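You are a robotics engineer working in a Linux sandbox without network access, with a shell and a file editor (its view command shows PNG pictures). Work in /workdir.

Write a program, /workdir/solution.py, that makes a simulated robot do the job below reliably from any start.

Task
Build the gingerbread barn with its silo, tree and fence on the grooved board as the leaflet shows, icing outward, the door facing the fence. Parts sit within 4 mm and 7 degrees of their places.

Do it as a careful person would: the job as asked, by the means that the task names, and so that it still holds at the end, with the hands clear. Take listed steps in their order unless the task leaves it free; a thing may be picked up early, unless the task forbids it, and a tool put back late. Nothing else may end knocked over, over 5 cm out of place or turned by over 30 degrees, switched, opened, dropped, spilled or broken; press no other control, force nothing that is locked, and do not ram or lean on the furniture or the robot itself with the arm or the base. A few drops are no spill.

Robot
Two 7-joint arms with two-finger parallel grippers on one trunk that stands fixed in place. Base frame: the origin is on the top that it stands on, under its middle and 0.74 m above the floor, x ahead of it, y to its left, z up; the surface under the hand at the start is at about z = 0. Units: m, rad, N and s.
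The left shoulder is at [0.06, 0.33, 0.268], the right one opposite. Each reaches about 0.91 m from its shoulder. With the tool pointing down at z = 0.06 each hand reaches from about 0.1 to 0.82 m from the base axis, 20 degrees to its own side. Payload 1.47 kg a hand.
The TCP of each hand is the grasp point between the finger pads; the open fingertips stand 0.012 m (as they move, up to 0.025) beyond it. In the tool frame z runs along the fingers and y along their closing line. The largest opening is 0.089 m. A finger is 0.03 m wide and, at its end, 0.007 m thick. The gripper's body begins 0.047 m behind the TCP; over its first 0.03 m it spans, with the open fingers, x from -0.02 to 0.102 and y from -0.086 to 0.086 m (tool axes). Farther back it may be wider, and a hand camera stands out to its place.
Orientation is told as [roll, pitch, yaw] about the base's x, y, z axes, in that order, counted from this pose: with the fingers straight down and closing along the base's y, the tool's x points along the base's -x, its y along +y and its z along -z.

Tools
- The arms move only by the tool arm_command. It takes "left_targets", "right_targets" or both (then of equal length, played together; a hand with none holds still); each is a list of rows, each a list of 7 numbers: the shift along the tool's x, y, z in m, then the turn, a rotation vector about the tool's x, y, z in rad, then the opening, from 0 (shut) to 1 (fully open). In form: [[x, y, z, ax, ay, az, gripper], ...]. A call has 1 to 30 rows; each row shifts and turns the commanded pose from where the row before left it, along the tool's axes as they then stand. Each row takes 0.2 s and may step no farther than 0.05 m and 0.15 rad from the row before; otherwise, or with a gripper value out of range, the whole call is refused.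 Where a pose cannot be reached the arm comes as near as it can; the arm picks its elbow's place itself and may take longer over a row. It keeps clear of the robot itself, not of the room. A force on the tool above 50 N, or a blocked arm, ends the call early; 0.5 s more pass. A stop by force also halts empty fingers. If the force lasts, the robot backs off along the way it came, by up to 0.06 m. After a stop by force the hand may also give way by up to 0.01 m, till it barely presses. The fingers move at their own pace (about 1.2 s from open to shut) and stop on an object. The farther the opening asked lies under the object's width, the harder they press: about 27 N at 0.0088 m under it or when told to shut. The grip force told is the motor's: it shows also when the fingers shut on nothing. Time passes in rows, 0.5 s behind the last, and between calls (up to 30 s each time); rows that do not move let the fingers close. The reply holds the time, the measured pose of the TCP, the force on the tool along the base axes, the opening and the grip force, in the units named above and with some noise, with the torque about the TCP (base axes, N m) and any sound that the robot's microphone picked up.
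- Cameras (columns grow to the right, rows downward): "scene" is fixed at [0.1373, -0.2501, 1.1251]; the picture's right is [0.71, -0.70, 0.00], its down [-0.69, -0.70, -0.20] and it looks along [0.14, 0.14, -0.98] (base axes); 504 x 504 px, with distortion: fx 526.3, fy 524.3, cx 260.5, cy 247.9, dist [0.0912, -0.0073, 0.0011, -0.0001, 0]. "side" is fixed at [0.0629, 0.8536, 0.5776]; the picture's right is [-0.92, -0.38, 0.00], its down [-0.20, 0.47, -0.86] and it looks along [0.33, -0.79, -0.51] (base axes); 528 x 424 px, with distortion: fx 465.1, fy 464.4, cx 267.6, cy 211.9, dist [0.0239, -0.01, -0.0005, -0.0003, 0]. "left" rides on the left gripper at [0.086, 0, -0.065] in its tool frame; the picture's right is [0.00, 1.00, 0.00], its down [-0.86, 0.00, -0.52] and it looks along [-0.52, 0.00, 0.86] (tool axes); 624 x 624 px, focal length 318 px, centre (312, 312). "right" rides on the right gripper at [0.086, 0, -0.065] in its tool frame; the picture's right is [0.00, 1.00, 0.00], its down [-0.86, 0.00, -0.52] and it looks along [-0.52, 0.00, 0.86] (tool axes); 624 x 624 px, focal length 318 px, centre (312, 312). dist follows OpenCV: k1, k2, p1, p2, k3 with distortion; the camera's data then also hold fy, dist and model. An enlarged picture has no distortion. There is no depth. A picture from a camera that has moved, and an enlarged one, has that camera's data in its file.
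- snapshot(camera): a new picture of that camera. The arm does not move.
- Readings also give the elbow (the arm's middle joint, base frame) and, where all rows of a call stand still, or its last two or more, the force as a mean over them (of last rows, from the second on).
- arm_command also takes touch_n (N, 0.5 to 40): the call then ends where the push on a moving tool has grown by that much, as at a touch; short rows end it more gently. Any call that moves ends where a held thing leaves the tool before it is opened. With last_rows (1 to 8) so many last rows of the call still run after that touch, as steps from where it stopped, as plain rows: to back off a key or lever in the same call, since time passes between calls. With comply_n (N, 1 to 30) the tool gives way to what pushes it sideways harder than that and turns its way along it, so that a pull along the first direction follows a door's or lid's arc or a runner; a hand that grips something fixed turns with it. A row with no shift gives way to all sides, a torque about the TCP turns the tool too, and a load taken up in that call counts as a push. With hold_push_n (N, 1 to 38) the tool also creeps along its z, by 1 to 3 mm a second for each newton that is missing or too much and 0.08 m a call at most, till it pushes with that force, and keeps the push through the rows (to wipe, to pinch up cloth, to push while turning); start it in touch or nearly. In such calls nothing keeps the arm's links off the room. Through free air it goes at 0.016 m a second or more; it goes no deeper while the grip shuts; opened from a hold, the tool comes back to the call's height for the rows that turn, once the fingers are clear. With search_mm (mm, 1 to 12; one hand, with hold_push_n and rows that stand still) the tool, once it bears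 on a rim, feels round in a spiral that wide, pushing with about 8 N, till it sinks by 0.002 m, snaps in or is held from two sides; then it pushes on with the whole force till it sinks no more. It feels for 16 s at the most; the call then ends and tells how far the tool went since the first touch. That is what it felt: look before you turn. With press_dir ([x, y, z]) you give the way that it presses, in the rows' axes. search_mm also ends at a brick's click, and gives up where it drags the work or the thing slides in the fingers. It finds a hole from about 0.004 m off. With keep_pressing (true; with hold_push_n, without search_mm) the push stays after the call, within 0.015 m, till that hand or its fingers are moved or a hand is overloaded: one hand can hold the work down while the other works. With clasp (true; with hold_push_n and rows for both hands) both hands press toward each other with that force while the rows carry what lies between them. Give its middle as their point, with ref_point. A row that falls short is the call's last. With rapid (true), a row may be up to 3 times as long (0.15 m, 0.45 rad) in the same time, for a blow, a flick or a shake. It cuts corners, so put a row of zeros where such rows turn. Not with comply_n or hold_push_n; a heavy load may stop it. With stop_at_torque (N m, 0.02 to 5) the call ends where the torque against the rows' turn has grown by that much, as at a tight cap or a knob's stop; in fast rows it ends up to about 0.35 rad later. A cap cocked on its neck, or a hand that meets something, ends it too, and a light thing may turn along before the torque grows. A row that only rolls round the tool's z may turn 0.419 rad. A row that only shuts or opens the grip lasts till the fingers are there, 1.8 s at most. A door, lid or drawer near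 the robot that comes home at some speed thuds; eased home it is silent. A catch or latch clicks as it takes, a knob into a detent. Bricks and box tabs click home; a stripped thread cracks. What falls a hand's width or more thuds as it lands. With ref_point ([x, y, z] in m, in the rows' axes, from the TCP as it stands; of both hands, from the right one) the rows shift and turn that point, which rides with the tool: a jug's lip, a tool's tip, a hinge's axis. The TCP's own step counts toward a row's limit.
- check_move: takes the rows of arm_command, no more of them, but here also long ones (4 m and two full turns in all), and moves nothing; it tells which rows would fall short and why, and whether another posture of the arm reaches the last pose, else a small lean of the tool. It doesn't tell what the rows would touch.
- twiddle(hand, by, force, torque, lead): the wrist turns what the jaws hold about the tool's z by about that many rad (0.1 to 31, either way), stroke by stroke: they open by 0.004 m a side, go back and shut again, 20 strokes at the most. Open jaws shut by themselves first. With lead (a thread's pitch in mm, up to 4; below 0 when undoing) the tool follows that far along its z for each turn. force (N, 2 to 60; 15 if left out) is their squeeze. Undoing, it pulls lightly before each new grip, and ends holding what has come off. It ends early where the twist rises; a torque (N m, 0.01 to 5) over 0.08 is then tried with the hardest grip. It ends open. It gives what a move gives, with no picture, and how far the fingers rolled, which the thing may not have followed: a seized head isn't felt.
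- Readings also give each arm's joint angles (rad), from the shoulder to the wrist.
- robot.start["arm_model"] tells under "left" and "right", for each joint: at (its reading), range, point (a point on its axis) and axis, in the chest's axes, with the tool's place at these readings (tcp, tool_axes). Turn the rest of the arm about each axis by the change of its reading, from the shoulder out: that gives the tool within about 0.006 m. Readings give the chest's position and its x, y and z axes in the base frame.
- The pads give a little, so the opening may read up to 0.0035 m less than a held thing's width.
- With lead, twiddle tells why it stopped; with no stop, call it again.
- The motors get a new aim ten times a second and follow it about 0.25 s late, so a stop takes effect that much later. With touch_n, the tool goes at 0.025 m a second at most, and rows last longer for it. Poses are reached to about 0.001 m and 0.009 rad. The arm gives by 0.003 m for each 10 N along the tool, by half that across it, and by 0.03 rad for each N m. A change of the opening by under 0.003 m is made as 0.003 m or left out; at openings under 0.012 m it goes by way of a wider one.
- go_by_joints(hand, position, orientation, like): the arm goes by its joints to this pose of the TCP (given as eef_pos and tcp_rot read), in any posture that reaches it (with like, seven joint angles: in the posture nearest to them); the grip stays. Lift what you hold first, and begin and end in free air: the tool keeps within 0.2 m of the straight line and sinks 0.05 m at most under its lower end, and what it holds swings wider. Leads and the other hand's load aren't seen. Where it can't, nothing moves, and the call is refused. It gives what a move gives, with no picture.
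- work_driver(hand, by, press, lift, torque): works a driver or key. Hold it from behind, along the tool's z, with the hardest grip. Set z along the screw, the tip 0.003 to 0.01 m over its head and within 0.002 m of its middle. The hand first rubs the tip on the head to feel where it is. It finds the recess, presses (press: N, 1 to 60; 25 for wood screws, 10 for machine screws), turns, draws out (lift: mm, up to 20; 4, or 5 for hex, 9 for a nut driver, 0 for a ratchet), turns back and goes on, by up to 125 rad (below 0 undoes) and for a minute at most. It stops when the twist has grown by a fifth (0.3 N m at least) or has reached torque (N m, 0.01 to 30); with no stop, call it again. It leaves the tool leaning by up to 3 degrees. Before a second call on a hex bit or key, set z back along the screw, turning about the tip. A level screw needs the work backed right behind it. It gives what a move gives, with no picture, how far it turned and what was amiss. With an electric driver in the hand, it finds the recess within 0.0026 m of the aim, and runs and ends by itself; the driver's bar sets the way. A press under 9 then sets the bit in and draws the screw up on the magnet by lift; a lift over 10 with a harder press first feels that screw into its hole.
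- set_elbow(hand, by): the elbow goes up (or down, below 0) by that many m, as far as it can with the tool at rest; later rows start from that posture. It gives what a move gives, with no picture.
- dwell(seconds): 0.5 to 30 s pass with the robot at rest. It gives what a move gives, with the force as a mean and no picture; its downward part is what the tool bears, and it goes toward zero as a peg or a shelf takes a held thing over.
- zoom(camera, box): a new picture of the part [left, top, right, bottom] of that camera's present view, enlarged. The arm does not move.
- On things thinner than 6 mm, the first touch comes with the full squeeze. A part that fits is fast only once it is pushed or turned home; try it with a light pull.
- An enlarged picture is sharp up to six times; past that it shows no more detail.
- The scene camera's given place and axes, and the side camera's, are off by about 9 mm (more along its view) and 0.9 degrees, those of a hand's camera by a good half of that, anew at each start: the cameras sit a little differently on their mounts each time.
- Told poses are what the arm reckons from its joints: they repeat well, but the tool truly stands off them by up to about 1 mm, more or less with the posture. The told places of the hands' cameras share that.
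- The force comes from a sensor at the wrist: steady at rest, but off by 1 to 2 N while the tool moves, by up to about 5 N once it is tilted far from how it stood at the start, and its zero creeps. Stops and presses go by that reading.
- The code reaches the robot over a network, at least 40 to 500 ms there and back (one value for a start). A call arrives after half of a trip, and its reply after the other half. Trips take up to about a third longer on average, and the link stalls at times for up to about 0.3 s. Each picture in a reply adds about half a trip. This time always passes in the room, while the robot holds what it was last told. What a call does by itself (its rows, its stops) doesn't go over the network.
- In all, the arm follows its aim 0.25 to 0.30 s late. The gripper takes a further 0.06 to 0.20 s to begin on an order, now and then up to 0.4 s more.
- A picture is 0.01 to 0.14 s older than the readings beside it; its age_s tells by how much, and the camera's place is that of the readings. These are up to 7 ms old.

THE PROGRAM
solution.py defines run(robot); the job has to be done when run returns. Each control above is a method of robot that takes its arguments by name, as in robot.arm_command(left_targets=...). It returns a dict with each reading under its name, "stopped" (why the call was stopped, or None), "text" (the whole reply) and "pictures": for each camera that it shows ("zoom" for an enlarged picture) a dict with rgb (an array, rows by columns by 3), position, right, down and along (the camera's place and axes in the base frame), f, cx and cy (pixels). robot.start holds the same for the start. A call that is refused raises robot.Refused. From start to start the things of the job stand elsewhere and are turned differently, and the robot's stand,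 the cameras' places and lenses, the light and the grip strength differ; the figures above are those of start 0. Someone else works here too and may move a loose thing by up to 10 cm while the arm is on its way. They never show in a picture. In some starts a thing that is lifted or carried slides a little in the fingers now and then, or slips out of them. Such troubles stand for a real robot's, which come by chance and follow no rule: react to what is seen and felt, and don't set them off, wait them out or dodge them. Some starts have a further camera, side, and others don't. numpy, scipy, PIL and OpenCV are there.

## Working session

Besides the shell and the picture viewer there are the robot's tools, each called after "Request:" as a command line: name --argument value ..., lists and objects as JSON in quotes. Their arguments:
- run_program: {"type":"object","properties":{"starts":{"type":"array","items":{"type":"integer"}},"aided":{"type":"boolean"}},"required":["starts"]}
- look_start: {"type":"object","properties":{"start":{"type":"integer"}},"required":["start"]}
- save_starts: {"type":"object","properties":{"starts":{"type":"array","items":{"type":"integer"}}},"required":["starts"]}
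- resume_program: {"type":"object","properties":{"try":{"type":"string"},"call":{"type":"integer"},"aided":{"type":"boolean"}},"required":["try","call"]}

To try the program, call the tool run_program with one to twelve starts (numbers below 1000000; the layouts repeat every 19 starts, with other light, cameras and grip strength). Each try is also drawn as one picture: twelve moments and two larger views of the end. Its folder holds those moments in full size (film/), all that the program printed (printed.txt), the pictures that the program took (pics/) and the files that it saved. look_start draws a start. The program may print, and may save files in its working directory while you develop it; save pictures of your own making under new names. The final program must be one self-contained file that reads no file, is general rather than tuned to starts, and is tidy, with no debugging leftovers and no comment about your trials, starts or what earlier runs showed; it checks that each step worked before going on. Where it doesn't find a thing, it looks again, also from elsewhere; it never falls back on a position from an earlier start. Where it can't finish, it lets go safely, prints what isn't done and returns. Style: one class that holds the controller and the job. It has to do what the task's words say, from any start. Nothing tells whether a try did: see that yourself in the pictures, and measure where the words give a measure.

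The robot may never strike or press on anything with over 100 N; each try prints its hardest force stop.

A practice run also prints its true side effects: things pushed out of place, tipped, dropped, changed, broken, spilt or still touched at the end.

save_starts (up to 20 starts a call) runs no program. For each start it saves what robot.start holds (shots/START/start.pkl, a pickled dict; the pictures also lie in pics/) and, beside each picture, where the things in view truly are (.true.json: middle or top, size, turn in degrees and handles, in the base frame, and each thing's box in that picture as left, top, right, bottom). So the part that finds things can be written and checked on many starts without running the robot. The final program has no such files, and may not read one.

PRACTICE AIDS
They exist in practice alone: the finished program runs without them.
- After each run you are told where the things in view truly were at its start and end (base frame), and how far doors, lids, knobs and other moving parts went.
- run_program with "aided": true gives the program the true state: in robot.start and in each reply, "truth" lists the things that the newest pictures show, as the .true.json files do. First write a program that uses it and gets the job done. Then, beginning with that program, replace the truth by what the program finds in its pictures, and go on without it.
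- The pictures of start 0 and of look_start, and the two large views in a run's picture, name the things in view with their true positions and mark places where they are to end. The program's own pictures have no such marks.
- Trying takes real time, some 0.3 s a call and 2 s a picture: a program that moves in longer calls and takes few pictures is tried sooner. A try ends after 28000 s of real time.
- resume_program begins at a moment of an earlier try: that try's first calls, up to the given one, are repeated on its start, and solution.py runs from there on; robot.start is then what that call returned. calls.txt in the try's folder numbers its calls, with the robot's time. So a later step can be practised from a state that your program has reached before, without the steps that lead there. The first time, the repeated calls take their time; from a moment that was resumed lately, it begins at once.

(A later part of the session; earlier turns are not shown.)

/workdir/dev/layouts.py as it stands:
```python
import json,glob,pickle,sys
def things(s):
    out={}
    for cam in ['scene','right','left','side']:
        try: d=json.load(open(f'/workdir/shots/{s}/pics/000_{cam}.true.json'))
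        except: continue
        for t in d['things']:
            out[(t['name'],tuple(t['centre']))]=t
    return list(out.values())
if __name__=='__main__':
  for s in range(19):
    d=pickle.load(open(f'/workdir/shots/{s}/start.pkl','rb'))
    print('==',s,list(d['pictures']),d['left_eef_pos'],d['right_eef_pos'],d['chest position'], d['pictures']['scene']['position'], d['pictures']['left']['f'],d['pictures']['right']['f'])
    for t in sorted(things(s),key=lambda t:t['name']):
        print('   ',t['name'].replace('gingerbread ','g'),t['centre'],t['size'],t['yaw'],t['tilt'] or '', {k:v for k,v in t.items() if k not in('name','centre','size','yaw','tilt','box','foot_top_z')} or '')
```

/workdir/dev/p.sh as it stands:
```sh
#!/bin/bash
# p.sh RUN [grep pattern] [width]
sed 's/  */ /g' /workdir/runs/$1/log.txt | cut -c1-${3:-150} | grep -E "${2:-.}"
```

Request:
run_program --starts '[57,58,60,61,62,63,64,65]' --aided false

```text
start 57: the program ran to its end; ended at 1073 s after 610 calls; force stops 0; side effects: none; picture: runs/049_start57/film.png
truly, at the start (base frame, m): grooved cake board middle [0.315, 0.054, 0.01], turned -83.0 degrees; door gable middle [0.377, 0.279, 0.055], turned -94.0 degrees; window gable middle [0.317, -0.193, 0.055], turned -96.0 degrees; gingerbread wall middle [0.325, 0.282, 0.034], turned -94.0 degrees; gingerbread roof middle [0.103, 0.193, 0.012], turned -34.0 degrees; gingerbread wall middle [0.265, -0.187, 0.034], turned -96.0 degrees; gingerbread roof middle [0.378, -0.464, 0.012], turned -71.0 degrees; peppermint stick middle [0.353, 0.419, 0.02], turned 170.0 degrees; gingerbread silo middle [0.439, -0.202, 0.043], turned -44.0 degrees; candy dome middle [0.434, -0.113, 0.015], turned -171.0 degrees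; gingerbread tree middle [0.214, -0.181, 0.044], turned -96.0 degrees; gingerbread fence middle [0.274, 0.286, 0.025], turned -94.0 degrees; gingerbread leaflet middle [0.614, 0.113, 0.133], turned -96.0 degrees; biscuit rest middle [0.265, -0.187, 0.009], turned -96.0 degrees; biscuit rest middle [0.325, 0.282, 0.009], turned -94.0 degrees; mixing bowl middle [0.585, -0.45, 0.058], turned -90.0 degrees
truly, at the end (base frame, m): grooved cake board middle [0.315, 0.054, 0.01], turned -83.0 degrees; door gable middle [0.287, 0.088, 0.057], turned -83.0 degrees; window gable middle [0.38, 0.1, 0.057], turned 98.0 degrees; gingerbread wall middle [0.328, 0.136, 0.036], turned -173.0 degrees; gingerbread roof middle [0.329, 0.13, 0.092], turned -83.0 degrees; gingerbread wall middle [0.34, 0.053, 0.036], turned 7.0 degrees; gingerbread roof middle [0.339, 0.059, 0.092], turned -83.0 degrees; peppermint stick middle [0.333, 0.094, 0.113], turned -83.0 degrees; gingerbread silo middle [0.37, -0.013, 0.051], turned -13.0 degrees; candy dome middle [0.37, -0.013, 0.102], turned -160.0 degrees; gingerbread tree middle [0.284, -0.027, 0.046], turned -83.0 degrees; gingerbread fence middle [0.238, 0.082, 0.027], turned 97.0 degrees
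Setback: the dome is not where it was.
The barn is built.

start 58: the program ran to its end; ended at 1208 s after 611 calls; force stops 0; side effects: none; picture: runs/049_start58/film.png
truly, at the start (base frame, m): grooved cake board middle [0.203, 0.157, 0.01], turned 86.0 degrees; door gable middle [0.395, 0.346, 0.055], turned -100.0 degrees; window gable middle [0.418, -0.079, 0.055], turned -114.0 degrees; gingerbread wall middle [0.344, 0.355, 0.034], turned -100.0 degrees; gingerbread roof middle [0.198, 0.504, 0.012], turned -140.0 degrees; gingerbread wall middle [0.371, -0.059, 0.034], turned -114.0 degrees; gingerbread roof middle [0.133, -0.126, 0.012], turned -164.0 degrees; peppermint stick middle [0.485, 0.44, 0.02], turned -174.0 degrees; gingerbread silo middle [0.392, -0.193, 0.043], turned 122.0 degrees; candy dome middle [0.21, -0.274, 0.015], turned 164.0 degrees; gingerbread tree middle [0.323, -0.038, 0.044], turned -114.0 degrees; gingerbread fence middle [0.293, 0.365, 0.025], turned -100.0 degrees; biscuit rest middle [0.371, -0.059, 0.009], turned -114.0 degrees; gingerbread leaflet middle [0.585, 0.146, 0.133], turned -92.0 degrees; mixing bowl middle [0.585, -0.35, 0.058], turned -90.0 degrees; biscuit rest middle [0.344, 0.355, 0.009], turned -100.0 degrees
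truly, at the end (base frame, m): grooved cake board middle [0.203, 0.157, 0.01], turned 86.0 degrees; door gable middle [0.223, 0.118, 0.057], turned 86.0 degrees; window gable middle [0.129, 0.124, 0.057], turned -94.0 degrees; gingerbread wall middle [0.179, 0.162, 0.036], turned 176.0 degrees; gingerbread roof middle [0.172, 0.086, 0.092], turned -94.0 degrees; gingerbread wall middle [0.173, 0.079, 0.036], turned -4.0 degrees; gingerbread roof middle [0.178, 0.156, 0.092], turned 86.0 degrees; peppermint stick middle [0.178, 0.121, 0.113], turned -94.0 degrees; gingerbread silo middle [0.163, 0.234, 0.051], turned 166.0 degrees; candy dome middle [0.163, 0.234, 0.102], turned 131.0 degrees; gingerbread tree middle [0.249, 0.23, 0.046], turned -94.0 degrees; gingerbread fence middle [0.272, 0.113, 0.027], turned -94.0 degrees
Setback: the roof is not where it was.
The barn is built.

start 60: the program ran to its end; ended at 1221 s after 585 calls; force stops 0; side effects: none; picture: runs/049_start60/film.png
truly, at the start (base frame, m): grooved cake board middle [0.303, 0.131, 0.01], turned 171.0 degrees; door gable middle [0.295, 0.33, 0.055], turned -106.0 degrees; window gable middle [0.354, -0.079, 0.055], turned -89.0 degrees; gingerbread wall middle [0.245, 0.345, 0.034], turned -106.0 degrees; gingerbread roof middle [0.18, 0.495, 0.012], turned -68.0 degrees; gingerbread wall middle [0.302, -0.08, 0.034], turned -89.0 degrees; gingerbread roof middle [0.097, -0.185, 0.012], turned -128.0 degrees; peppermint stick middle [0.475, 0.401, 0.02], turned 170.0 degrees; gingerbread silo middle [0.103, 0.028, 0.043], turned -136.0 degrees; candy dome middle [0.439, -0.029, 0.015], turned 162.0 degrees; gingerbread tree middle [0.25, -0.081, 0.044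], turned -89.0 degrees; gingerbread fence middle [0.195, 0.359, 0.025], turned -106.0 degrees; candy rest middle [0.475, 0.401, 0.01], turned -100.0 degrees; biscuit rest middle [0.302, -0.08, 0.009], turned -89.0 degrees; biscuit rest middle [0.245, 0.345, 0.009], turned -106.0 degrees; gingerbread leaflet middle [0.589, 0.08, 0.133], turned -92.0 degrees
truly, at the end (base frame, m): grooved cake board middle [0.303, 0.131, 0.01], turned 171.0 degrees; door gable middle [0.343, 0.148, 0.057], turned 172.0 degrees; window gable middle [0.33, 0.055, 0.057], turned -8.0 degrees; gingerbread wall middle [0.295, 0.108, 0.036], turned -99.0 degrees; gingerbread roof middle [0.302, 0.106, 0.092], turned 172.0 degrees; gingerbread wall middle [0.378, 0.095, 0.036], turned 82.0 degrees; gingerbread roof middle [0.372, 0.096, 0.092], turned -8.0 degrees; peppermint stick middle [0.337, 0.101, 0.113], turned -8.0 degrees; gingerbread silo middle [0.223, 0.096, 0.051], turned -159.0 degrees; candy dome middle [0.222, 0.096, 0.102], turned -173.0 degrees; gingerbread tree middle [0.234, 0.182, 0.046], turned -8.0 degrees; gingerbread fence middle [0.352, 0.196, 0.027], turned -9.0 degrees
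Setback: the left hand did not arrive (stopped in row 4 (left hand): the held thing left the tool; the commanded pose is now the measured one).
The barn is built.

start 61: the program ran to its end; ended at 1064 s after 623 calls; force stops 0; side effects: none; picture: runs/049_start61/film.png
truly, at the start (base frame, m): grooved cake board middle [0.291, 0.204, 0.01], turned 87.0 degrees; door gable middle [0.406, 0.431, 0.055], turned -96.0 degrees; window gable middle [0.286, -0.052, 0.055], turned -124.0 degrees; gingerbread wall middle [0.354, 0.437, 0.034], turned -96.0 degrees; gingerbread roof middle [0.276, 0.613, 0.012], turned -7.0 degrees; gingerbread wall middle [0.243, -0.023, 0.034], turned -124.0 degrees; gingerbread roof middle [0.366, -0.241, 0.012], turned 25.0 degrees; peppermint stick middle [0.393, 0.617, 0.02], turned -154.0 degrees; gingerbread silo middle [0.471, -0.078, 0.043], turned 55.0 degrees; candy dome middle [0.227, -0.263, 0.015], turned 147.0 degrees; gingerbread tree middle [0.199, 0.005, 0.044], turned -124.0 degrees; gingerbread fence middle [0.302, 0.442, 0.025], turned -96.0 degrees; biscuit rest middle [0.243, -0.023, 0.009], turned -124.0 degrees; biscuit rest middle [0.354, 0.437, 0.009], turned -96.0 degrees; gingerbread leaflet middle [0.609, 0.198, 0.133], turned -97.0 degrees; mixing bowl middle [0.585, -0.3, 0.058], turned -90.0 degrees
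truly, at the end (base frame, m): grooved cake board middle [0.291, 0.204, 0.01], turned 87.0 degrees; door gable middle [0.312, 0.165, 0.057], turned 87.0 degrees; window gable middle [0.218, 0.17, 0.057], turned -93.0 degrees; gingerbread wall middle [0.268, 0.209, 0.036], turned 177.0 degrees; gingerbread roof middle [0.264, 0.132, 0.092], turned -94.0 degrees; gingerbread wall middle [0.263, 0.126, 0.036], turned -3.0 degrees; gingerbread roof middle [0.267, 0.203, 0.092], turned -94.0 degrees; peppermint stick middle [0.267, 0.167, 0.113], turned 86.0 degrees; gingerbread silo middle [0.25, 0.28, 0.051], turned -34.0 degrees; candy dome middle [0.249, 0.28, 0.102], turned 96.0 degrees; gingerbread tree middle [0.336, 0.278, 0.046], turned -93.0 degrees; gingerbread fence middle [0.361, 0.163, 0.027], turned -93.0 degrees
The barn is built.

start 62: the program ran to its end; ended at 1052 s after 568 calls; force stops 0; side effects: none; picture: runs/049_start62/film.png
truly, at the start (base frame, m): grooved cake board middle [0.339, 0.101, 0.01], turned -97.0 degrees; door gable middle [0.477, 0.331, 0.055], turned -88.0 degrees; window gable middle [0.352, -0.115, 0.055], turned -90.0 degrees; gingerbread wall middle [0.425, 0.329, 0.034], turned -88.0 degrees; gingerbread roof middle [0.257, 0.437, 0.012], turned 54.0 degrees; gingerbread wall middle [0.3, -0.115, 0.034], turned -90.0 degrees; gingerbread roof middle [0.45, -0.157, 0.012], turned -151.0 degrees; peppermint stick middle [0.376, 0.483, 0.02], turned 179.0 degrees; gingerbread silo middle [0.286, -0.335, 0.043], turned 111.0 degrees; candy dome middle [0.179, -0.029, 0.015], turned 73.0 degrees; gingerbread tree middle [0.248, -0.115, 0.044], turned -90.0 degrees; gingerbread fence middle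 [0.373, 0.328, 0.025], turned -88.0 degrees; biscuit rest middle [0.425, 0.329, 0.009], turned -88.0 degrees; gingerbread leaflet middle [0.639, 0.054, 0.133], turned -89.0 degrees; candy rest middle [0.376, 0.483, 0.01], turned -91.0 degrees; biscuit rest middle [0.3, -0.115, 0.009], turned -90.0 degrees
truly, at the end (base frame, m): grooved cake board middle [0.339, 0.101, 0.01], turned -97.0 degrees; door gable middle [0.319, 0.142, 0.057], turned -97.0 degrees; window gable middle [0.414, 0.131, 0.057], turned 83.0 degrees; gingerbread wall middle [0.372, 0.177, 0.036], turned 173.0 degrees; gingerbread roof middle [0.372, 0.172, 0.092], turned -97.0 degrees; gingerbread wall middle [0.362, 0.095, 0.036], turned -7.0 degrees; gingerbread roof middle [0.362, 0.101, 0.092], turned -97.0 degrees; peppermint stick middle [0.367, 0.137, 0.113], turned 83.0 degrees; gingerbread silo middle [0.375, 0.023, 0.051], turned 161.0 degrees; candy dome middle [0.375, 0.023, 0.102], turned 109.0 degrees; gingerbread tree middle [0.29, 0.031, 0.046], turned -96.0 degrees; gingerbread fence middle [0.271, 0.147, 0.027], turned 83.0 degrees
Setback: the fingers missed the roof.
The barn is built.

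start 63: the program ran to its end; ended at 941 s after 539 calls; force stops 0; side effects: none; picture: runs/049_start63/film.png
truly, at the start (base frame, m): grooved cake board middle [0.231, 0.136, 0.01], turned 84.0 degrees; door gable middle [0.328, 0.377, 0.055], turned -74.0 degrees; window gable middle [0.405, -0.07, 0.055], turned -87.0 degrees; gingerbread wall middle [0.279, 0.362, 0.034], turned -74.0 degrees; gingerbread roof middle [0.441, 0.317, 0.012], turned -14.0 degrees; gingerbread wall middle [0.353, -0.072, 0.034], turned -87.0 degrees; gingerbread roof middle [0.177, -0.239, 0.012], turned 75.0 degrees; peppermint stick middle [0.326, 0.579, 0.02], turned 177.0 degrees; gingerbread silo middle [0.122, -0.126, 0.043], turned -9.0 degrees; candy dome middle [0.41, -0.313, 0.015], turned -119.0 degrees; gingerbread tree middle [0.301, -0.075, 0.044], turned -87.0 degrees; gingerbread fence middle [0.229, 0.348, 0.025], turned -74.0 degrees; biscuit rest middle [0.353, -0.072, 0.009], turned -87.0 degrees; gingerbread leaflet middle [0.626, 0.125, 0.133], turned -88.0 degrees; biscuit rest middle [0.279, 0.362, 0.009], turned -74.0 degrees; mixing bowl middle [0.585, -0.35, 0.058], turned -90.0 degrees
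truly, at the end (base frame, m): grooved cake board middle [0.231, 0.136, 0.01], turned 84.0 degrees; door gable middle [0.251, 0.096, 0.057], turned 84.0 degrees; window gable middle [0.156, 0.105, 0.057], turned -95.0 degrees; gingerbread wall middle [0.199, 0.059, 0.036], turned -6.0 degrees; gingerbread roof middle [0.207, 0.136, 0.092], turned -95.0 degrees; gingerbread wall middle [0.208, 0.142, 0.036], turned 174.0 degrees; gingerbread roof middle [0.2, 0.065, 0.092], turned 85.0 degrees; peppermint stick middle [0.203, 0.101, 0.113], turned 84.0 degrees; gingerbread silo middle [0.193, 0.214, 0.051], turned -77.0 degrees; candy dome middle [0.192, 0.215, 0.102], turned -21.0 degrees; gingerbread tree middle [0.278, 0.208, 0.046], turned -96.0 degrees; gingerbread fence middle [0.299, 0.091, 0.027], turned -96.0 degrees
The barn is built.

start 64: the program ran to its end; ended at 1323 s after 670 calls; force stops 0; side effects: none; picture: runs/049_start64/film.png
truly, at the start (base frame, m): grooved cake board middle [0.249, 0.055, 0.01], turned 168.0 degrees; door gable middle [0.266, 0.289, 0.055], turned -69.0 degrees; window gable middle [0.37, -0.149, 0.055], turned -64.0 degrees; gingerbread wall middle [0.218, 0.271, 0.034], turned -69.0 degrees; gingerbread roof middle [0.278, 0.481, 0.012], turned -49.0 degrees; gingerbread wall middle [0.323, -0.171, 0.034], turned -64.0 degrees; gingerbread roof middle [0.214, -0.335, 0.012], turned -43.0 degrees; peppermint stick middle [0.403, 0.4, 0.02], turned 171.0 degrees; gingerbread silo middle [0.061, -0.171, 0.043], turned 149.0 degrees; candy dome middle [0.374, -0.299, 0.015], turned 4.0 degrees; gingerbread tree middle [0.276, -0.194, 0.044], turned -64.0 degrees; gingerbread fence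 middle [0.169, 0.253, 0.025], turned -69.0 degrees; gingerbread leaflet middle [0.628, 0.024, 0.133], turned -92.0 degrees; biscuit rest middle [0.323, -0.171, 0.009], turned -64.0 degrees; mixing bowl middle [0.585, -0.45, 0.058], turned -90.0 degrees; candy rest middle [0.403, 0.4, 0.01], turned -99.0 degrees
truly, at the end (base frame, m): grooved cake board middle [0.249, 0.055, 0.01], turned 168.0 degrees; door gable middle [0.291, 0.07, 0.057], turned 168.0 degrees; window gable middle [0.271, -0.023, 0.057], turned -12.0 degrees; gingerbread wall middle [0.322, 0.016, 0.036], turned 78.0 degrees; gingerbread roof middle [0.316, 0.017, 0.092], turned 168.0 degrees; gingerbread wall middle [0.241, 0.032, 0.036], turned -102.0 degrees; gingerbread roof middle [0.246, 0.031, 0.092], turned -12.0 degrees; peppermint stick middle [0.281, 0.023, 0.113], turned -12.0 degrees; gingerbread silo middle [0.167, 0.025, 0.051], turned -168.0 degrees; candy dome middle [0.168, 0.025, 0.102], turned 69.0 degrees; gingerbread tree middle [0.183, 0.109, 0.046], turned -12.0 degrees; gingerbread fence middle [0.301, 0.117, 0.027], turned -12.0 degrees
Setback: the door gable slipped out.
The barn is built.

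start 65: the program ran to its end; ended at 1078 s after 510 calls; force stops 0; side effects: none; picture: runs/049_start65/film.png
truly, at the start (base frame, m): grooved cake board middle [0.349, 0.171, 0.01], turned -7.0 degrees; door gable middle [0.326, 0.388, 0.055], turned -115.0 degrees; window gable middle [0.364, -0.081, 0.055], turned -98.0 degrees; gingerbread wall middle [0.279, 0.41, 0.034], turned -115.0 degrees; gingerbread roof middle [0.263, 0.583, 0.012], turned 148.0 degrees; gingerbread wall middle [0.313, -0.074, 0.034], turned -98.0 degrees; gingerbread roof middle [0.162, -0.237, 0.012], turned -10.0 degrees; peppermint stick middle [0.406, 0.564, 0.02], turned -163.0 degrees; gingerbread silo middle [0.515, -0.119, 0.043], turned 21.0 degrees; candy dome middle [0.432, -0.05, 0.015], turned -125.0 degrees; gingerbread tree middle [0.261, -0.066, 0.044], turned -98.0 degrees; gingerbread fence middle [0.232, 0.432, 0.025], turned -115.0 degrees; biscuit rest middle [0.313, -0.074, 0.009], turned -98.0 degrees; biscuit rest middle [0.279, 0.41, 0.009], turned -115.0 degrees; candy rest middle [0.406, 0.564, 0.01], turned -73.0 degrees; gingerbread leaflet middle [0.63, 0.153, 0.133], turned -92.0 degrees
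truly, at the end (base frame, m): grooved cake board middle [0.349, 0.171, 0.01], turned -7.0 degrees; door gable middle [0.309, 0.152, 0.057], turned -7.0 degrees; window gable middle [0.32, 0.246, 0.057], turned 173.0 degrees; gingerbread wall middle [0.274, 0.203, 0.036], turned -97.0 degrees; gingerbread roof middle [0.35, 0.195, 0.092], turned -7.0 degrees; gingerbread wall middle [0.356, 0.193, 0.036], turned 83.0 degrees; gingerbread roof middle [0.279, 0.203, 0.092], turned -7.0 degrees; peppermint stick middle [0.314, 0.198, 0.113], turned -7.0 degrees; gingerbread silo middle [0.429, 0.207, 0.051], turned 37.0 degrees; candy dome middle [0.428, 0.207, 0.102], turned -100.0 degrees; gingerbread tree middle [0.42, 0.121, 0.046], turned -7.0 degrees; gingerbread fence middle [0.302, 0.104, 0.027], turned 173.0 degrees
The barn is built.
```

```bash
cd /workdir && ls runs/049_start57 runs/049_start57/film | head -40; ls runs/049_start57/pics | tail -5; cat runs/049_start57/printed.txt; grep -l "truly" -r runs/049_start57 | head; du -sh runs; df -h /workdir | tail -1
```

```text
runs/049_start57:
calls.txt
film
film.png
pics
printed.txt
solution.py

runs/049_start57/film:
00_0s.png
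01_38s.png
02_82s.png
03_109s.png
04_164s.png
05_251s.png
06_354s.png
07_490s.png
08_679s.png
09_797s.png
10_935s.png
11_1073s.png
654_zoom.png
657_zoom.json
657_zoom.png
660_zoom.json
660_zoom.png
Setback: the dome is not where it was.
The barn is built.
12G	runs
/dev/vda        252G   13G   69G  16% /
```

View /workdir/runs/049_start64/film.png

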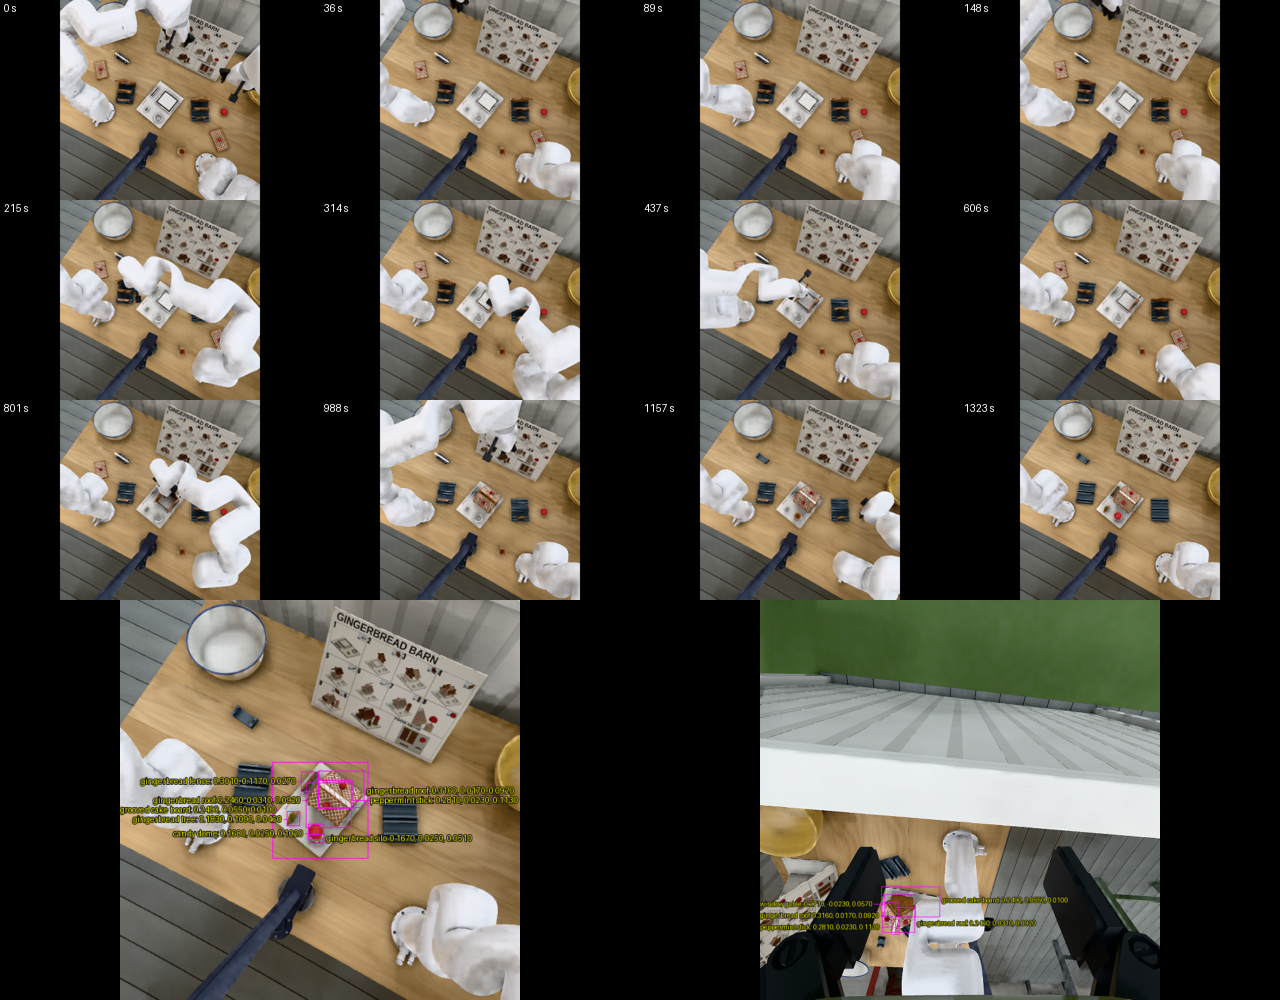

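```bash
cd /workdir && cat > dev/measure.py <<'E'
"""stdin: start | board x y yaw | door | window | wall | wall | roof | roof | stick | silo | dome | tree | fence (x y z yaw, mm); '-' if unlisted"""
import sys, numpy as np
T = [("door",[(-38,-23.25,57,0)],360),("window",[(-38,71.25,57,180)],360),
     ("wall",[(-79.75,24,36,-90),(3.75,24,36,90)],360),("wall",[(-79.75,24,36,-90),(3.75,24,36,90)],360),
     ("roof",[(-73.3,24,92,0),(-2.7,24,92,0)],180),("roof",[(-73.3,24,92,0),(-2.7,24,92,0)],180),
     ("stick",[(-38,24,113,0)],180),("silo",[(74.1,46,51,0)],0),("dome",[(74.1,46,102,0)],0),("tree",[(76.3,-40.2,46,0)],180),("fence",[(-38,-72.3,27,0)],180)]
for line in sys.stdin:
    f=[s.split() for s in line.split("|")]
    if len(f)<3: continue
    bx,by,ba=map(float,f[1]); c,s=np.cos(np.radians(ba)),np.sin(np.radians(ba)); out=[]
    for (n,ts,per),v in zip(T,f[2:]):
        if v==["-"]: continue
        x,y,z,a=map(float,v); p=np.array([c*(x-bx)+s*(y-by),-s*(x-bx)+c*(y-by),z])
        t=min(ts,key=lambda t:np.linalg.norm(p-t[:3]))
        out.append((np.linalg.norm(p-t[:3]),abs((a-ba-t[3]+per/2)%per-per/2) if per else 0,n))
    d=max(out); a=max(out,key=lambda o:o[1])
    print(f[0][0],len(out),"parts; worst %.1f mm (%s), %.0f deg (%s)"%(d[0],d[2],a[1],a[2]))
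E
python3 dev/measure.py <<'E'
57|315 54 -83|287 88 57 -83|380 100 57 98|328 136 36 -173|340 53 36 7|329 130 92 -83|339 59 92 -83|333 94 113 -83|370 -13 51 0|370 -13 102 0|284 -27 46 -83|238 82 27 97
58|203 157 86|223 118 57 86|129 124 57 -94|179 162 36 176|173 79 36 -4|172 86 92 -94|178 156 92 86|178 121 113 -94|163 234 51 0|163 234 102 0|249 230 46 -94|272 113 27 -94
60|303 131 171|343 148 57 172|330 55 57 -8|295 108 36 -99|378 95 36 82|302 106 92 172|372 96 92 -8|337 101 113 -8|223 96 51 0|222 96 102 0|234 182 46 -8|352 196 27 -9
61|291 204 87|312 165 57 87|218 170 57 -93|268 209 36 177|263 126 36 -3|264 132 92 -94|267 203 92 -94|267 167 113 86|250 280 51 0|249 280 102 0|336 278 46 -93|361 163 27 -93
62|339 101 -97|319 142 57 -97|414 131 57 83|372 177 36 173|362 95 36 -7|372 172 92 -97|362 101 92 -97|367 137 113 83|375 23 51 0|375 23 102 0|290 31 46 -96|271 147 27 83
63|231 136 84|251 96 57 84|156 105 57 -95|199 59 36 -6|208 142 36 174|207 136 92 -95|200 65 92 85|203 101 113 84|193 214 51 0|192 215 102 0|278 208 46 -96|299 91 27 -96
64|249 55 168|291 70 57 168|271 -23 57 -12|322 16 36 78|241 32 36 -102|316 17 92 168|246 31 92 -12|281 23 113 -12|167 25 51 0|168 25 102 0|183 109 46 -12|301 117 27 -12
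65|349 171 -7|309 152 57 -7|320 246 57 173|274 203 36 -97|356 193 36 83|350 195 92 -7|279 203 92 -7|314 198 113 -7|429 207 51 0|428 207 102 0|420 121 46 -7|302 104 27 173
E
dev/p.sh 048_start78 "plan|TROUBLE|refused" 160 | head -40
```

```text
57 11 parts; worst 1.4 mm (stick), 1 deg (window)
58 11 parts; worst 2.0 mm (roof), 0 deg (door)
60 11 parts; worst 1.3 mm (dome), 1 deg (door)
61 11 parts; worst 2.0 mm (stick), 1 deg (roof)
62 11 parts; worst 1.6 mm (door), 1 deg (tree)
63 11 parts; worst 1.1 mm (dome), 1 deg (window)
64 11 parts; worst 1.2 mm (tree), 0 deg (door)
65 11 parts; worst 2.0 mm (wall), 0 deg (door)
[152 t=271.8] plan window gable right 12 26.16 0
[181 t=322.5] plan window gable right 0 22.84 50
[227 t=403.3] plan door gable left 2 4.393 20
[273 t=483.6] plan wall right 0 6.411 40
[320 t=565.5] plan wall right 2 5.88 40
[378 t=683.2] plan roof right 0 2.089 0
[403 t=727.6] plan roof right 0 4.783 28
[444 t=810.3] plan stick right 0 7.187 30
[537 t=982.1] TROUBLE no hand can take the silo to its place
[658 t=1222.5] plan silo right 12 16.6 45
[690 t=1285.2] plan dome right 0 4.576 15
[716 t=1329.2] plan fence right 0 4.577 0
[748 t=1380.3] plan tree right 0 4.389 20
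```

```bash
cd /workdir && cat dev/p.sh; ls runs/048_start78 | head -30; awk -F'[][ ]' '$2>=465 && $2<=540' runs/048_start78/log.txt | cut -c1-330 | head -90
```

```text
#!/bin/bash
# p.sh RUN [grep pattern] [width]
sed 's/  */ /g' /workdir/runs/$1/log.txt | cut -c1-${3:-150} | grep -E "${2:-.}"
calls.txt
film
film.png
log.txt
pics
printed.txt
solution.py
state0117_window_gable.pkl
state0212_door_gable.pkl
state0266_wall.pkl
state0301_wall.pkl
state0370_roof.pkl
state0397_roof.pkl
state0435_stick.pkl
state0465_silo.pkl
state0537_survey.pkl
state0592_silo.pkl
state0685_dome.pkl
state0712_fence.pkl
state0743_tree.pkl
view0012.pkl
view0014.pkl
view0016.pkl
view0018.pkl
view0020.pkl
view0022.pkl
view0024.pkl
view0028.pkl
view0030.pkl
view0032.pkl
[465 t=845.1] near seat 0.9 [-0.05  0.37 -0.  ] [-0.02  0.46 -0.  ]
[465 t=845.1] inspect stick 0.9444 [ 0.27 -0.43  0.48] [-18.78   0.15   3.97]
[537 t=982.1] TROUBLE no hand can take the silo to its place
```

```bash
cd /workdir && cat dev/debug.py; cat dev/drystate.py; cat dev/mk.sh
```

```text
import pickle, time, traceback, sys
np.set_printoptions(precision=2, suppress=True, linewidth=200)
KINDS = {"grooved cake board": "board", "door gable": "gable", "window gable": "gable", "gingerbread wall": "wall", "gingerbread roof": "roof",
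         "peppermint stick": "stick", "gingerbread silo": "silo", "candy dome": "dome", "gingerbread tree": "tree", "gingerbread fence": "fence", "biscuit rest": "rack", "candy rest": "rest"}
LOG = []
Trouble = RuntimeError
QUIET = False


def log(*words):
    LOG.append(" ".join(map(str, words)))
    if len(LOG) % 10 == 0: flush()


def flush():
    open("log.txt", "w").write("\n".join(LOG) + "\n")


class Spy:
    def __init__(self, robot):
        self.r = robot; self.start = robot.start; self.Refused = robot.Refused; self.n = 0; self.seen = []; self.last = None
    def __getattr__(self, name):
        def call(**kw):
            self.n += 1
            r = getattr(self.r, name)(**kw)
            if r.get("pictures"): self.last = list(r["pictures"].values())[0]; self.seen = r.get("truth") or []
            extra = [l for l in r["text"].split("\n") if not l.startswith(("left_", "right_", "chest", "t:")) and "allow a turn" not in l and "every row" not in l and "times; it has" not in l and l.strip() and "as much as was asked" not in l]
            if extra and name not in ("snapshot", "zoom"): log(f"   [{self.n} {name}]", " | ".join(extra)[:230])
            return r
        return call


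class Debug(BarnBuilder):
    def note(self, *words):
        def f(w):
            if isinstance(w, (float, np.floating)): return f"{w:.4g}"
            if isinstance(w, np.ndarray): return str(w * 1000)
            if isinstance(w, tuple): return str(np.array(w) * 1000)
            return str(w)
        log(f"[{self.robot.n} t={self.readings['t']}]", *map(f, words))
    def send(self, hand, rows, **o):
        before = self.readings[hand + "_grasp_force"], self.opening(hand)
        r = super().send(hand, rows, **o)
        now = self.readings[hand + "_grasp_force"], self.opening(hand)
        if self.load[hand] is not None and rows[-1][6] == getattr(self, "_g", None) and (abs(now[0] - before[0]) > 2.5 or abs(now[1] - before[1]) > 0.9): log(f"[{self.robot.n}] GRIP CHANGED", before, now)
        self._g = rows[-1][6]
        q = self.readings[hand + '_joint angles']
        if abs(q[2]) > 0.6 and len(rows) > 8: log(f'[{self.robot.n}] swivel', hand, np.array(q), np.array(self.readings[hand + '_elbow']))
        return r
    def dump(self, v):
        hand = v.hand
        state = [(t.name, t.kind, t.pose, t.held, bool(t.seat)) for t in self.things]
        pickle.dump(dict(pic={k: x for k, x in self.robot.last.items() if k != "rgb"}, pose=v.pose, tool=getattr(v, "tool", None), hand=hand, opening=hand and self.opening(hand), things=state, truth=self.robot.seen,
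                         load=[i for i, t in enumerate(self.things) if hand and t is self.load[hand]], n=self.robot.n, mount=self.mount), open(f"view{self.robot.n:04d}.pkl", "wb"))
    def install(self, part):
        save_state(self, part.name)
        super().install(part)
    def survey(self):
        if self.calibrated: save_state(self, "survey")
        super().survey()
    def make_view(self, *a):
        v = super().make_view(*a)
        self.dump(v)
        return v
    def look(self, hand, *a, **k):
        v = super().look(hand, *a, **k)
        self.dump(v)
        p = self.load[hand]
        if p is not None and self.robot.seen:
            mine = apply(v.tool @ p.held, p.shape.middle)
            c = [t for t in self.robot.seen if KINDS.get(t["name"]) == p.kind]
            if c:
                t = min(c, key=lambda t: norm(t["centre"] - mine))
                log("      truth-in-hand", (t["centre"] - mine) @ v.tool[:3, :3] * 1000, "yaw", round(wrap(t["yaw"] * DEG - heading(v.tool @ p.held)) / DEG, 1), "tilt", t["tilt"], "open", round(self.opening(hand), 1))
        return v


def from_truth(self, truth):
    def pose_of(t):
        kind = KINDS[t["name"]]
        z = 20 if kind == "stick" else t["foot_top_z"][0] / MM
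        return spot(t["centre"][0] / MM, t["centre"][1] / MM, z, (t["yaw"] + (90 if kind == "rest" else 0)) * DEG)
    def add(name, kind, pose):
        if not any(u.kind == kind and u.pose is not None and norm(u.pose[:2, 3] - pose[:2, 3]) < 0.03 for u in self.things):
            t = [u for u in self.things if u.kind == kind and u.pose is None][0]; t.name, t.pose = name, pose
    for t in truth:
        kind = KINDS.get(t["name"])
        if kind:
            add(t["name"] if kind == "gable" else kind, kind, pose_of(t))
            continue
        a, b, c = t["size"]; yaw = t["yaw"] * DEG
        u, v = np.moveaxis((CELLS - t["centre"][:2]) @ [[np.cos(yaw), -np.sin(yaw)], [np.sin(yaw), np.cos(yaw)]], -1, 0)
        h = (abs(u) < a / 2 + 0.005) * (v < b / 2) * np.clip((v + b / 2) / (0.65 * b), 0, 1) * c if "leaflet" in t["name"] else (np.hypot(u, v) < a / 2 + 0.005) * c
        self.heights = np.maximum(self.heights, h)
    for t in list(self.things):
        for kind, base, z in (("stick", "rest", 20), ("wall", "rack", 6)):
            if t.kind == kind: add(base, base, t.pose @ spot(z=-z))
    for t in self.things:
        if t.kind in HOLDERS: t.base = min([u for u in self.things if u.kind == HOLDERS[t.kind]], key=lambda u: norm(u.pose[:3, 3] - t.pose[:3, 3]))


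class SurveyOnly(Debug):
    def build(self):
        self.survey()
        save_state(self, "end")


def save_state(self, name):
    state = {k: v for k, v in self.__dict__.items() if k not in ("robot", "hand_shapes")}
    state["start"] = {k: v for k, v in self.robot.start.items()}
    pickle.dump(state, open(f"state{self.robot.n:04d}_{name.replace(' ', '_')}.pkl", "wb"))


def run(robot, cls=None):
    spy = Spy(robot)
    b = None
    try:
        b = (cls or MODE)(spy)
        b.build()
    except Exception as e:
        log(traceback.format_exc())
        print("EXC", repr(e)[:100])
    log("cpu", time.process_time())
    flush()
    print("seated", sum(bool(t.seat) for t in b.things), "hops", sum("lowered" in l for l in LOG), "slides", sorted({(l.split()[3], l.split()[-1]) for l in LOG if "SLID" in l}))



class Resumed(Debug):
    """Goes on from a state that an earlier run saved."""
    def __init__(self, robot):
        state = pickle.load(open(RESUME, "rb"))
        now = robot.start; robot.start = state.pop("start")
        super().__init__(robot)
        state.pop('shapes'); self.__dict__.update(state); self.readings.update(now)
        for t in self.things: t.shape = self.shapes[t.kind]; t.refusals = 0; t.anchor = getattr(t, 'anchor', t.pose); t.last = getattr(t, 'last', np.array(self.readings[min(HANDS, key=lambda h: self.readings[h + '_eef_pos'][2]) + '_eef_pos'][:2]))
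        if 'fixtures' not in state: self.fixtures = self.fixtures | (self.heights > 0.04)
        self.skip = "survey" not in RESUME
    def survey(self):
        if not self.skip: super().survey()
        self.skip = False
"""Dry run from a saved state. usage: state.pkl layout name"""
import sys
f,n,name=sys.argv[1],int(sys.argv[2]),sys.argv[3]; sys.argv=sys.argv[:1]
import os; f=os.path.abspath(f)
exec(open('/workdir/dev/dry.py').read().split("for n in map(int")[0])
class D(Dry):
    def choose(self,part,options):
        o=super().choose(part,options)
        if o:
            sk=self.hand_model(o.grasp.opening).skin
            print(o.hand,'cost %.1f'%o.cost,'take z',o.take[:3,2],'head',round(self.headroom(apply(o.take,sk)),3),round(self.headroom(apply(o.take@spot(z=-90),sk)),3),'put',o.put[:3,3],o.put[:3,2],'part z',self.where(o.seat)[:3,2])
        return o
b=D(Fake(n)); b.out=[]; b.looks=0
s=pickle.load(open(f,'rb')); s.pop('start'); s.pop('shapes'); b.__dict__.update(s)
for t in b.things: t.shape=b.shapes[t.kind]
for t in b.things: t.read=True
t0=time.time()
try: b.install([t for t in b.things if t.name==name and not t.seat][0])
except Trouble as e: print('!!',e)
print(b.out,round(time.time()-t0))
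#!/bin/bash
# mk.sh MODE [extra file]
cd /workdir; cat dev/main.py dev/debug.py $2 > solution.py; echo "MODE = $1" >> solution.py; python3 -m py_compile solution.py
```

```bash
cd /workdir && awk '/^\[465 t=845.1\] inspect/{f=1} /TROUBLE/{if(f){print; exit}} f' runs/048_start78/log.txt | sed 's/  */ /g' | cut -c1-250 | head -70
```

```text
[465 t=845.1] inspect stick 0.9444 [ 0.27 -0.43 0.48] [-18.78 0.15 3.97]
 [475 check_move] right hand would fall short: row 10 (row 10: the arm would meet the robot's body; short by 0.019 m and 0.0 rad; no clear posture reaches the last pose from here)
 [476 check_move] right hand would fall short: row 10 (row 10: the arm would meet the robot's body; short by 0.019 m and 0.0 rad; no clear posture reaches the last pose from here)
 [486 check_move] right hand would fall short: row 10 (row 10: the arm would meet the robot's body; short by 0.022 m and 0.0 rad; no clear posture reaches the last pose from here)
 [487 check_move] right hand would fall short: row 10 (row 10: the arm would meet the robot's body; short by 0.022 m and 0.0 rad; no clear posture reaches the last pose from here)
 [497 check_move] right hand would fall short: row 10 (row 10: the arm would meet the robot's body; short by 0.026 m and 0.0 rad; no clear posture reaches the last pose from here)
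 [498 check_move] right hand would fall short: row 10 (row 10: the arm would meet the robot's body; short by 0.026 m and 0.0 rad; no clear posture reaches the last pose from here)
 [508 check_move] right hand would fall short: row 10 (row 10: the arm would meet the robot's body; short by 0.028 m and 0.0 rad; no clear posture reaches the last pose from here)
 [509 check_move] right hand would fall short: row 10 (row 10: the arm would meet the robot's body; short by 0.028 m and 0.0 rad; no clear posture reaches the last pose from here)
 [518 check_move] right hand would fall short: row 10 (row 10: the arm would meet the robot's body; short by 0.011 m and 0.0 rad; no clear posture reaches the last pose from here)
 [519 check_move] right hand would fall short: row 10 (row 10: the arm would meet the robot's body; short by 0.011 m and 0.0 rad; no clear posture reaches the last pose from here)
 [527 check_move] right hand would fall short: row 10 (row 10: the arm would meet the robot's body; short by 0.004 m and 0.0 rad; no clear posture reaches the last pose from here; it does with the tool turned by [-0.175, 0.07, -0.192] rad about the
 [528 check_move] right hand would fall short: row 10 (row 10: the arm would meet the robot's body; short by 0.004 m and 0.0 rad; no clear posture reaches the last pose from here; it does with the tool turned by [-0.175, 0.07, -0.192] rad about the
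 [536 check_move] right hand would fall short: row 10 (row 10: the arm would meet the robot's body; short by 0.006 m and 0.0 rad; no clear posture reaches the last pose from here; it does with the tool turned by [-0.052, 0.227, -0.122] rad about th
 [537 check_move] right hand would fall short: row 10 (row 10: the arm would meet the robot's body; short by 0.006 m and 0.0 rad; no clear posture reaches the last pose from here; it does with the tool turned by [-0.052, 0.227, -0.122] rad about th
[537 t=982.1] TROUBLE no hand can take the silo to its place
```

```bash
cd /workdir && cat dev/dry.py; awk '/^\[59[0-9]|^ *\[6[0-9][0-9]/{f=1} /plan dome/{exit} f' runs/048_start78/log.txt | sed 's/  */ /g' | cut -c1-220 | head -50
```

```text
"""Offline dry run of the planner with a kinematic stand-in for the arms."""
import sys,os; sys.path.insert(0,'/workdir/dev'); os.chdir('/tmp')
exec(open('/workdir/dev/main.py').read()+open('/workdir/dev/debug.py').read())
exec("class K:\n"+open('/workdir/dev/kin2.txt').read())
from layouts import things
class Fake:
    Refused=KeyError
    def __init__(s,n): s.start=pickle.load(open(f'/workdir/shots/{n}/start.pkl','rb')); s.n=0
class Dry(K,BarnBuilder):
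    out=[]
    def note(self,*w):
        if w[0]=='plan': self.out.append(f"{w[1][:4]}:{w[2][0]}{w[3] or ''}/{w[4]:.1f}"+(f"@{w[5]:.0f}" if w[5] else ''))
    def follow(self,hand,poses):
        q=np.array(self.readings[hand+'_joint angles']); last=self.tool(hand)
        for row in self.rows(hand,poses,0.08,0.4):
            last=last@frame(row[:3],row[3:6])
            q=q*[1,1,0.8,1,1,1,1]
            q=self.joints_for(hand,last,q)
            if q is None: self.why='ik'; return None
            skin=apply(last,self.hand_model(30).skin[::4])
            for c,r in [(b,0.065) for b in self.shoulder.values()]+[(np.array([-0.03,0]),0.05)]:
                if ((norm(skin[:,:2]-c,axis=1)<r)&(skin[:,2]<0.4)).any(): self.why='base'; return None
        return q
    def can_reach(self,hand,poses): self.robot.n+=1; return self.follow(hand,poses) is not None
    def move(self,hand,poses,*a,**k):
        q=self.follow(hand,poses)
        if q is None: raise Trouble('move '+self.why+str(np.array(self.readings[hand+'_joint angles']))+hand+str(poses[-1][:3,2:].T))
        self.readings[hand+'_joint angles']=q; self.readings[hand+'_eef_pos']=poses[-1][:3,3]
        self.readings[hand+'_tcp_rot']=Rotation.from_matrix((poses[-1]@inv(TOOL_DOWN))[:3,:3]).as_euler('xyz')
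    def go_by_joints(self,hand,az,r,h,w):
        p=self.post(hand,az,r,h,w); q=self.joints_for(hand,p,np.array([-SIDES[hand]*az,-0.3,0,1.8,0,1.3,SIDES[hand]*(w-np.pi)]))
        if q is None: self.out.append('nofly'); return False
        self.Q.append(q)
        self.readings[hand+'_joint angles']=q; self.readings[hand+'_eef_pos']=p[:3,3]; self.readings[hand+'_tcp_rot']=[0,0,heading(p)]
        return True
    Q=[]
    def look(self,hand,*a): self.looks+=1; return 1
    def adjust_mount(self,hand,views): self.out.append(f"cal{len(views)}")
    def pick(self,hand,part,grasp):
        self.travel(hand,part.pose@grasp.pose@spot(z=-80)); self.move(hand,[part.pose@grasp.pose]); part.held=inv(grasp.pose); part.pose=part.base=None; self.load[hand]=part; part.grasp=grasp; part.tried.append(grasp.pose)
        self.move(hand,[frame(0.02*UP)@self.tool(hand)])
    def place(self,hand,seat):
        part=self.load[hand]; g=self.where(seat)@inv(part.held); self.travel(hand,self.hover(g,seat)); self.move(hand,[g])
        part.pose,part.base=self.where(seat),seat.base; part.seat=seat if seat.base is self.board else None; return True
    def set_opening(self,*a): pass
    def inspect(self,*a): return True
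    def refine(self,*a): return True
    def trim(self,*a): return 1
for n in map(int,sys.argv[1:]) if sys.argv[1:] else range(19):
    b=Dry(Fake(n)); b.out=[]; b.looks=0; t0=time.time()
    from_truth(b,things(n))
    for t in b.things: t.read=True
    try:
        for h in HANDS: b.climb(h)
        for h in HANDS: b.calibrate(h)
        for name in ORDER:
            for part in [t for t in b.things if t.name==name]: b.install(part)
    except Trouble as e: b.out.append('!!'+str(e)+' '+'>'.join(f.name+str(f.lineno) for f in traceback.extract_tb(e.__traceback__)[1:]))
    print(n,' '.join(b.out),f"({b.robot.n} checks, {time.time()-t0:.0f}s)",flush=True)

Q=np.array(Dry.Q); print(Q.min(0),Q.max(0),Q.mean(0))
[592 t=1084.8] refine board 0.6864 [ 0.18 -0.4 0.1 ] [-0.04 -1.34 -3.42]
[592 t=1084.8] inspect stick 0.8817 [ 0.24 -0.59 2.03] [0.14 0.03 2.4 ]
[592 t=1084.8] still there tree 0.9434
[592 t=1084.8] still there fence 0.562
[592 t=1084.8] still there dome 0.794
[592 t=1084.8] still there silo 0.3892
 [606 check_move] right hand would fall short: row 10 (row 10: the arm would meet the robot's body; short by 0.024 m and 0.0 rad; no clear posture reaches the last pose from here)
 [607 check_move] right hand would fall short: row 10 (row 10: the arm would meet the robot's body; short by 0.024 m and 0.0 rad; no clear posture reaches the last pose from here)
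 [617 check_move] right hand would fall short: row 10 (row 10: the arm would meet the robot's body; short by 0.026 m and 0.0 rad; no clear posture reaches the last pose from here)
 [618 check_move] right hand would fall short: row 10 (row 10: the arm would meet the robot's body; short by 0.026 m and 0.0 rad; no clear posture reaches the last pose from here)
 [628 check_move] right hand would fall short: row 10 (row 10: the arm would meet the robot's body; short by 0.026 m and 0.0 rad; no clear posture reaches the last pose from here)
 [629 check_move] right hand would fall short: row 10 (row 10: the arm would meet the robot's body; short by 0.026 m and 0.0 rad; no clear posture reaches the last pose from here)
 [639 check_move] right hand would fall short: row 10 (row 10: the arm would meet the robot's body; short by 0.029 m and 0.0 rad; no clear posture reaches the last pose from here)
 [640 check_move] right hand would fall short: row 10 (row 10: the arm would meet the robot's body; short by 0.029 m and 0.0 rad; no clear posture reaches the last pose from here)
 [649 check_move] right hand would fall short: row 10 (row 10: the arm would meet the robot's body; short by 0.011 m and 0.0 rad; no clear posture reaches the last pose from here)
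 [650 check_move] right hand would fall short: row 10 (row 10: the arm would meet the robot's body; short by 0.011 m and 0.0 rad; no clear posture reaches the last pose from here)
[658 t=1222.5] plan silo right 12 16.6 45
[661 t=1228.1] refine silo 0.9399 [-2.92 -2.14 0.3 ] [ 0.77 1.32 -83.19]
[665 t=1235.1] gripped silo 36.3 6.9
[674 t=1254.8] near seat 0.6257 [0.06 0.61 0. ] [0.06 0.61 0. ]
[675 t=1254.8] slide silo 0 33.71 [ 33711.55 194000. ] -0.03684
[675 t=1254.8] in hand silo 0.6927 [-0.02 -0.91 0.11] [-1.45 -1.61 1.19]
[675 t=1254.8] near seat 0.5875 [-0.15 -0.07 0. ] [-0.1 0.54 0. ]
[677 t=1258.1] slide silo 0 43.09 [ 43091.23 194000. ] -0.03684
[677 t=1258.1] in hand silo 0.7318 [-0.23 -0.95 0.3 ] [-0.71 -3.38 0.59]
[677 t=1258.1] near seat 0.4152 [ 0.19 -1.09 0. ] [ 0.1 -0.55 0. ]
[678 t=1262.6] lowered silo 0 True 9.997 [0. 0. 0.] [-0.19 -0.4 10. ]
[680 t=1263.9] slide silo 0 30.92 [ 30924.1 194000. ] -0.03684
[680 t=1263.9] in hand silo 0.7374 [-0.29 -1.01 0.37] [-0.37 -4.47 0.04]
[680 t=1263.9] near seat 0.4789 [-0.04 0.11 -0. ] [ 0.06 -0.44 0. ]
[681 t=1270.0] lowered silo 1 True 0.602 [-0.62 0.33 0. ] [-0.92 -0.04 0.6 ]
[685 t=1274.4] near seat 0.457 [ 0.09 0.03 -0. ] [ 0.15 -0.41 0. ]
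[685 t=1274.4] inspect silo 0.8712 [-1.06 0.07 -0.41] [11.27 -5.79 6.22]
```

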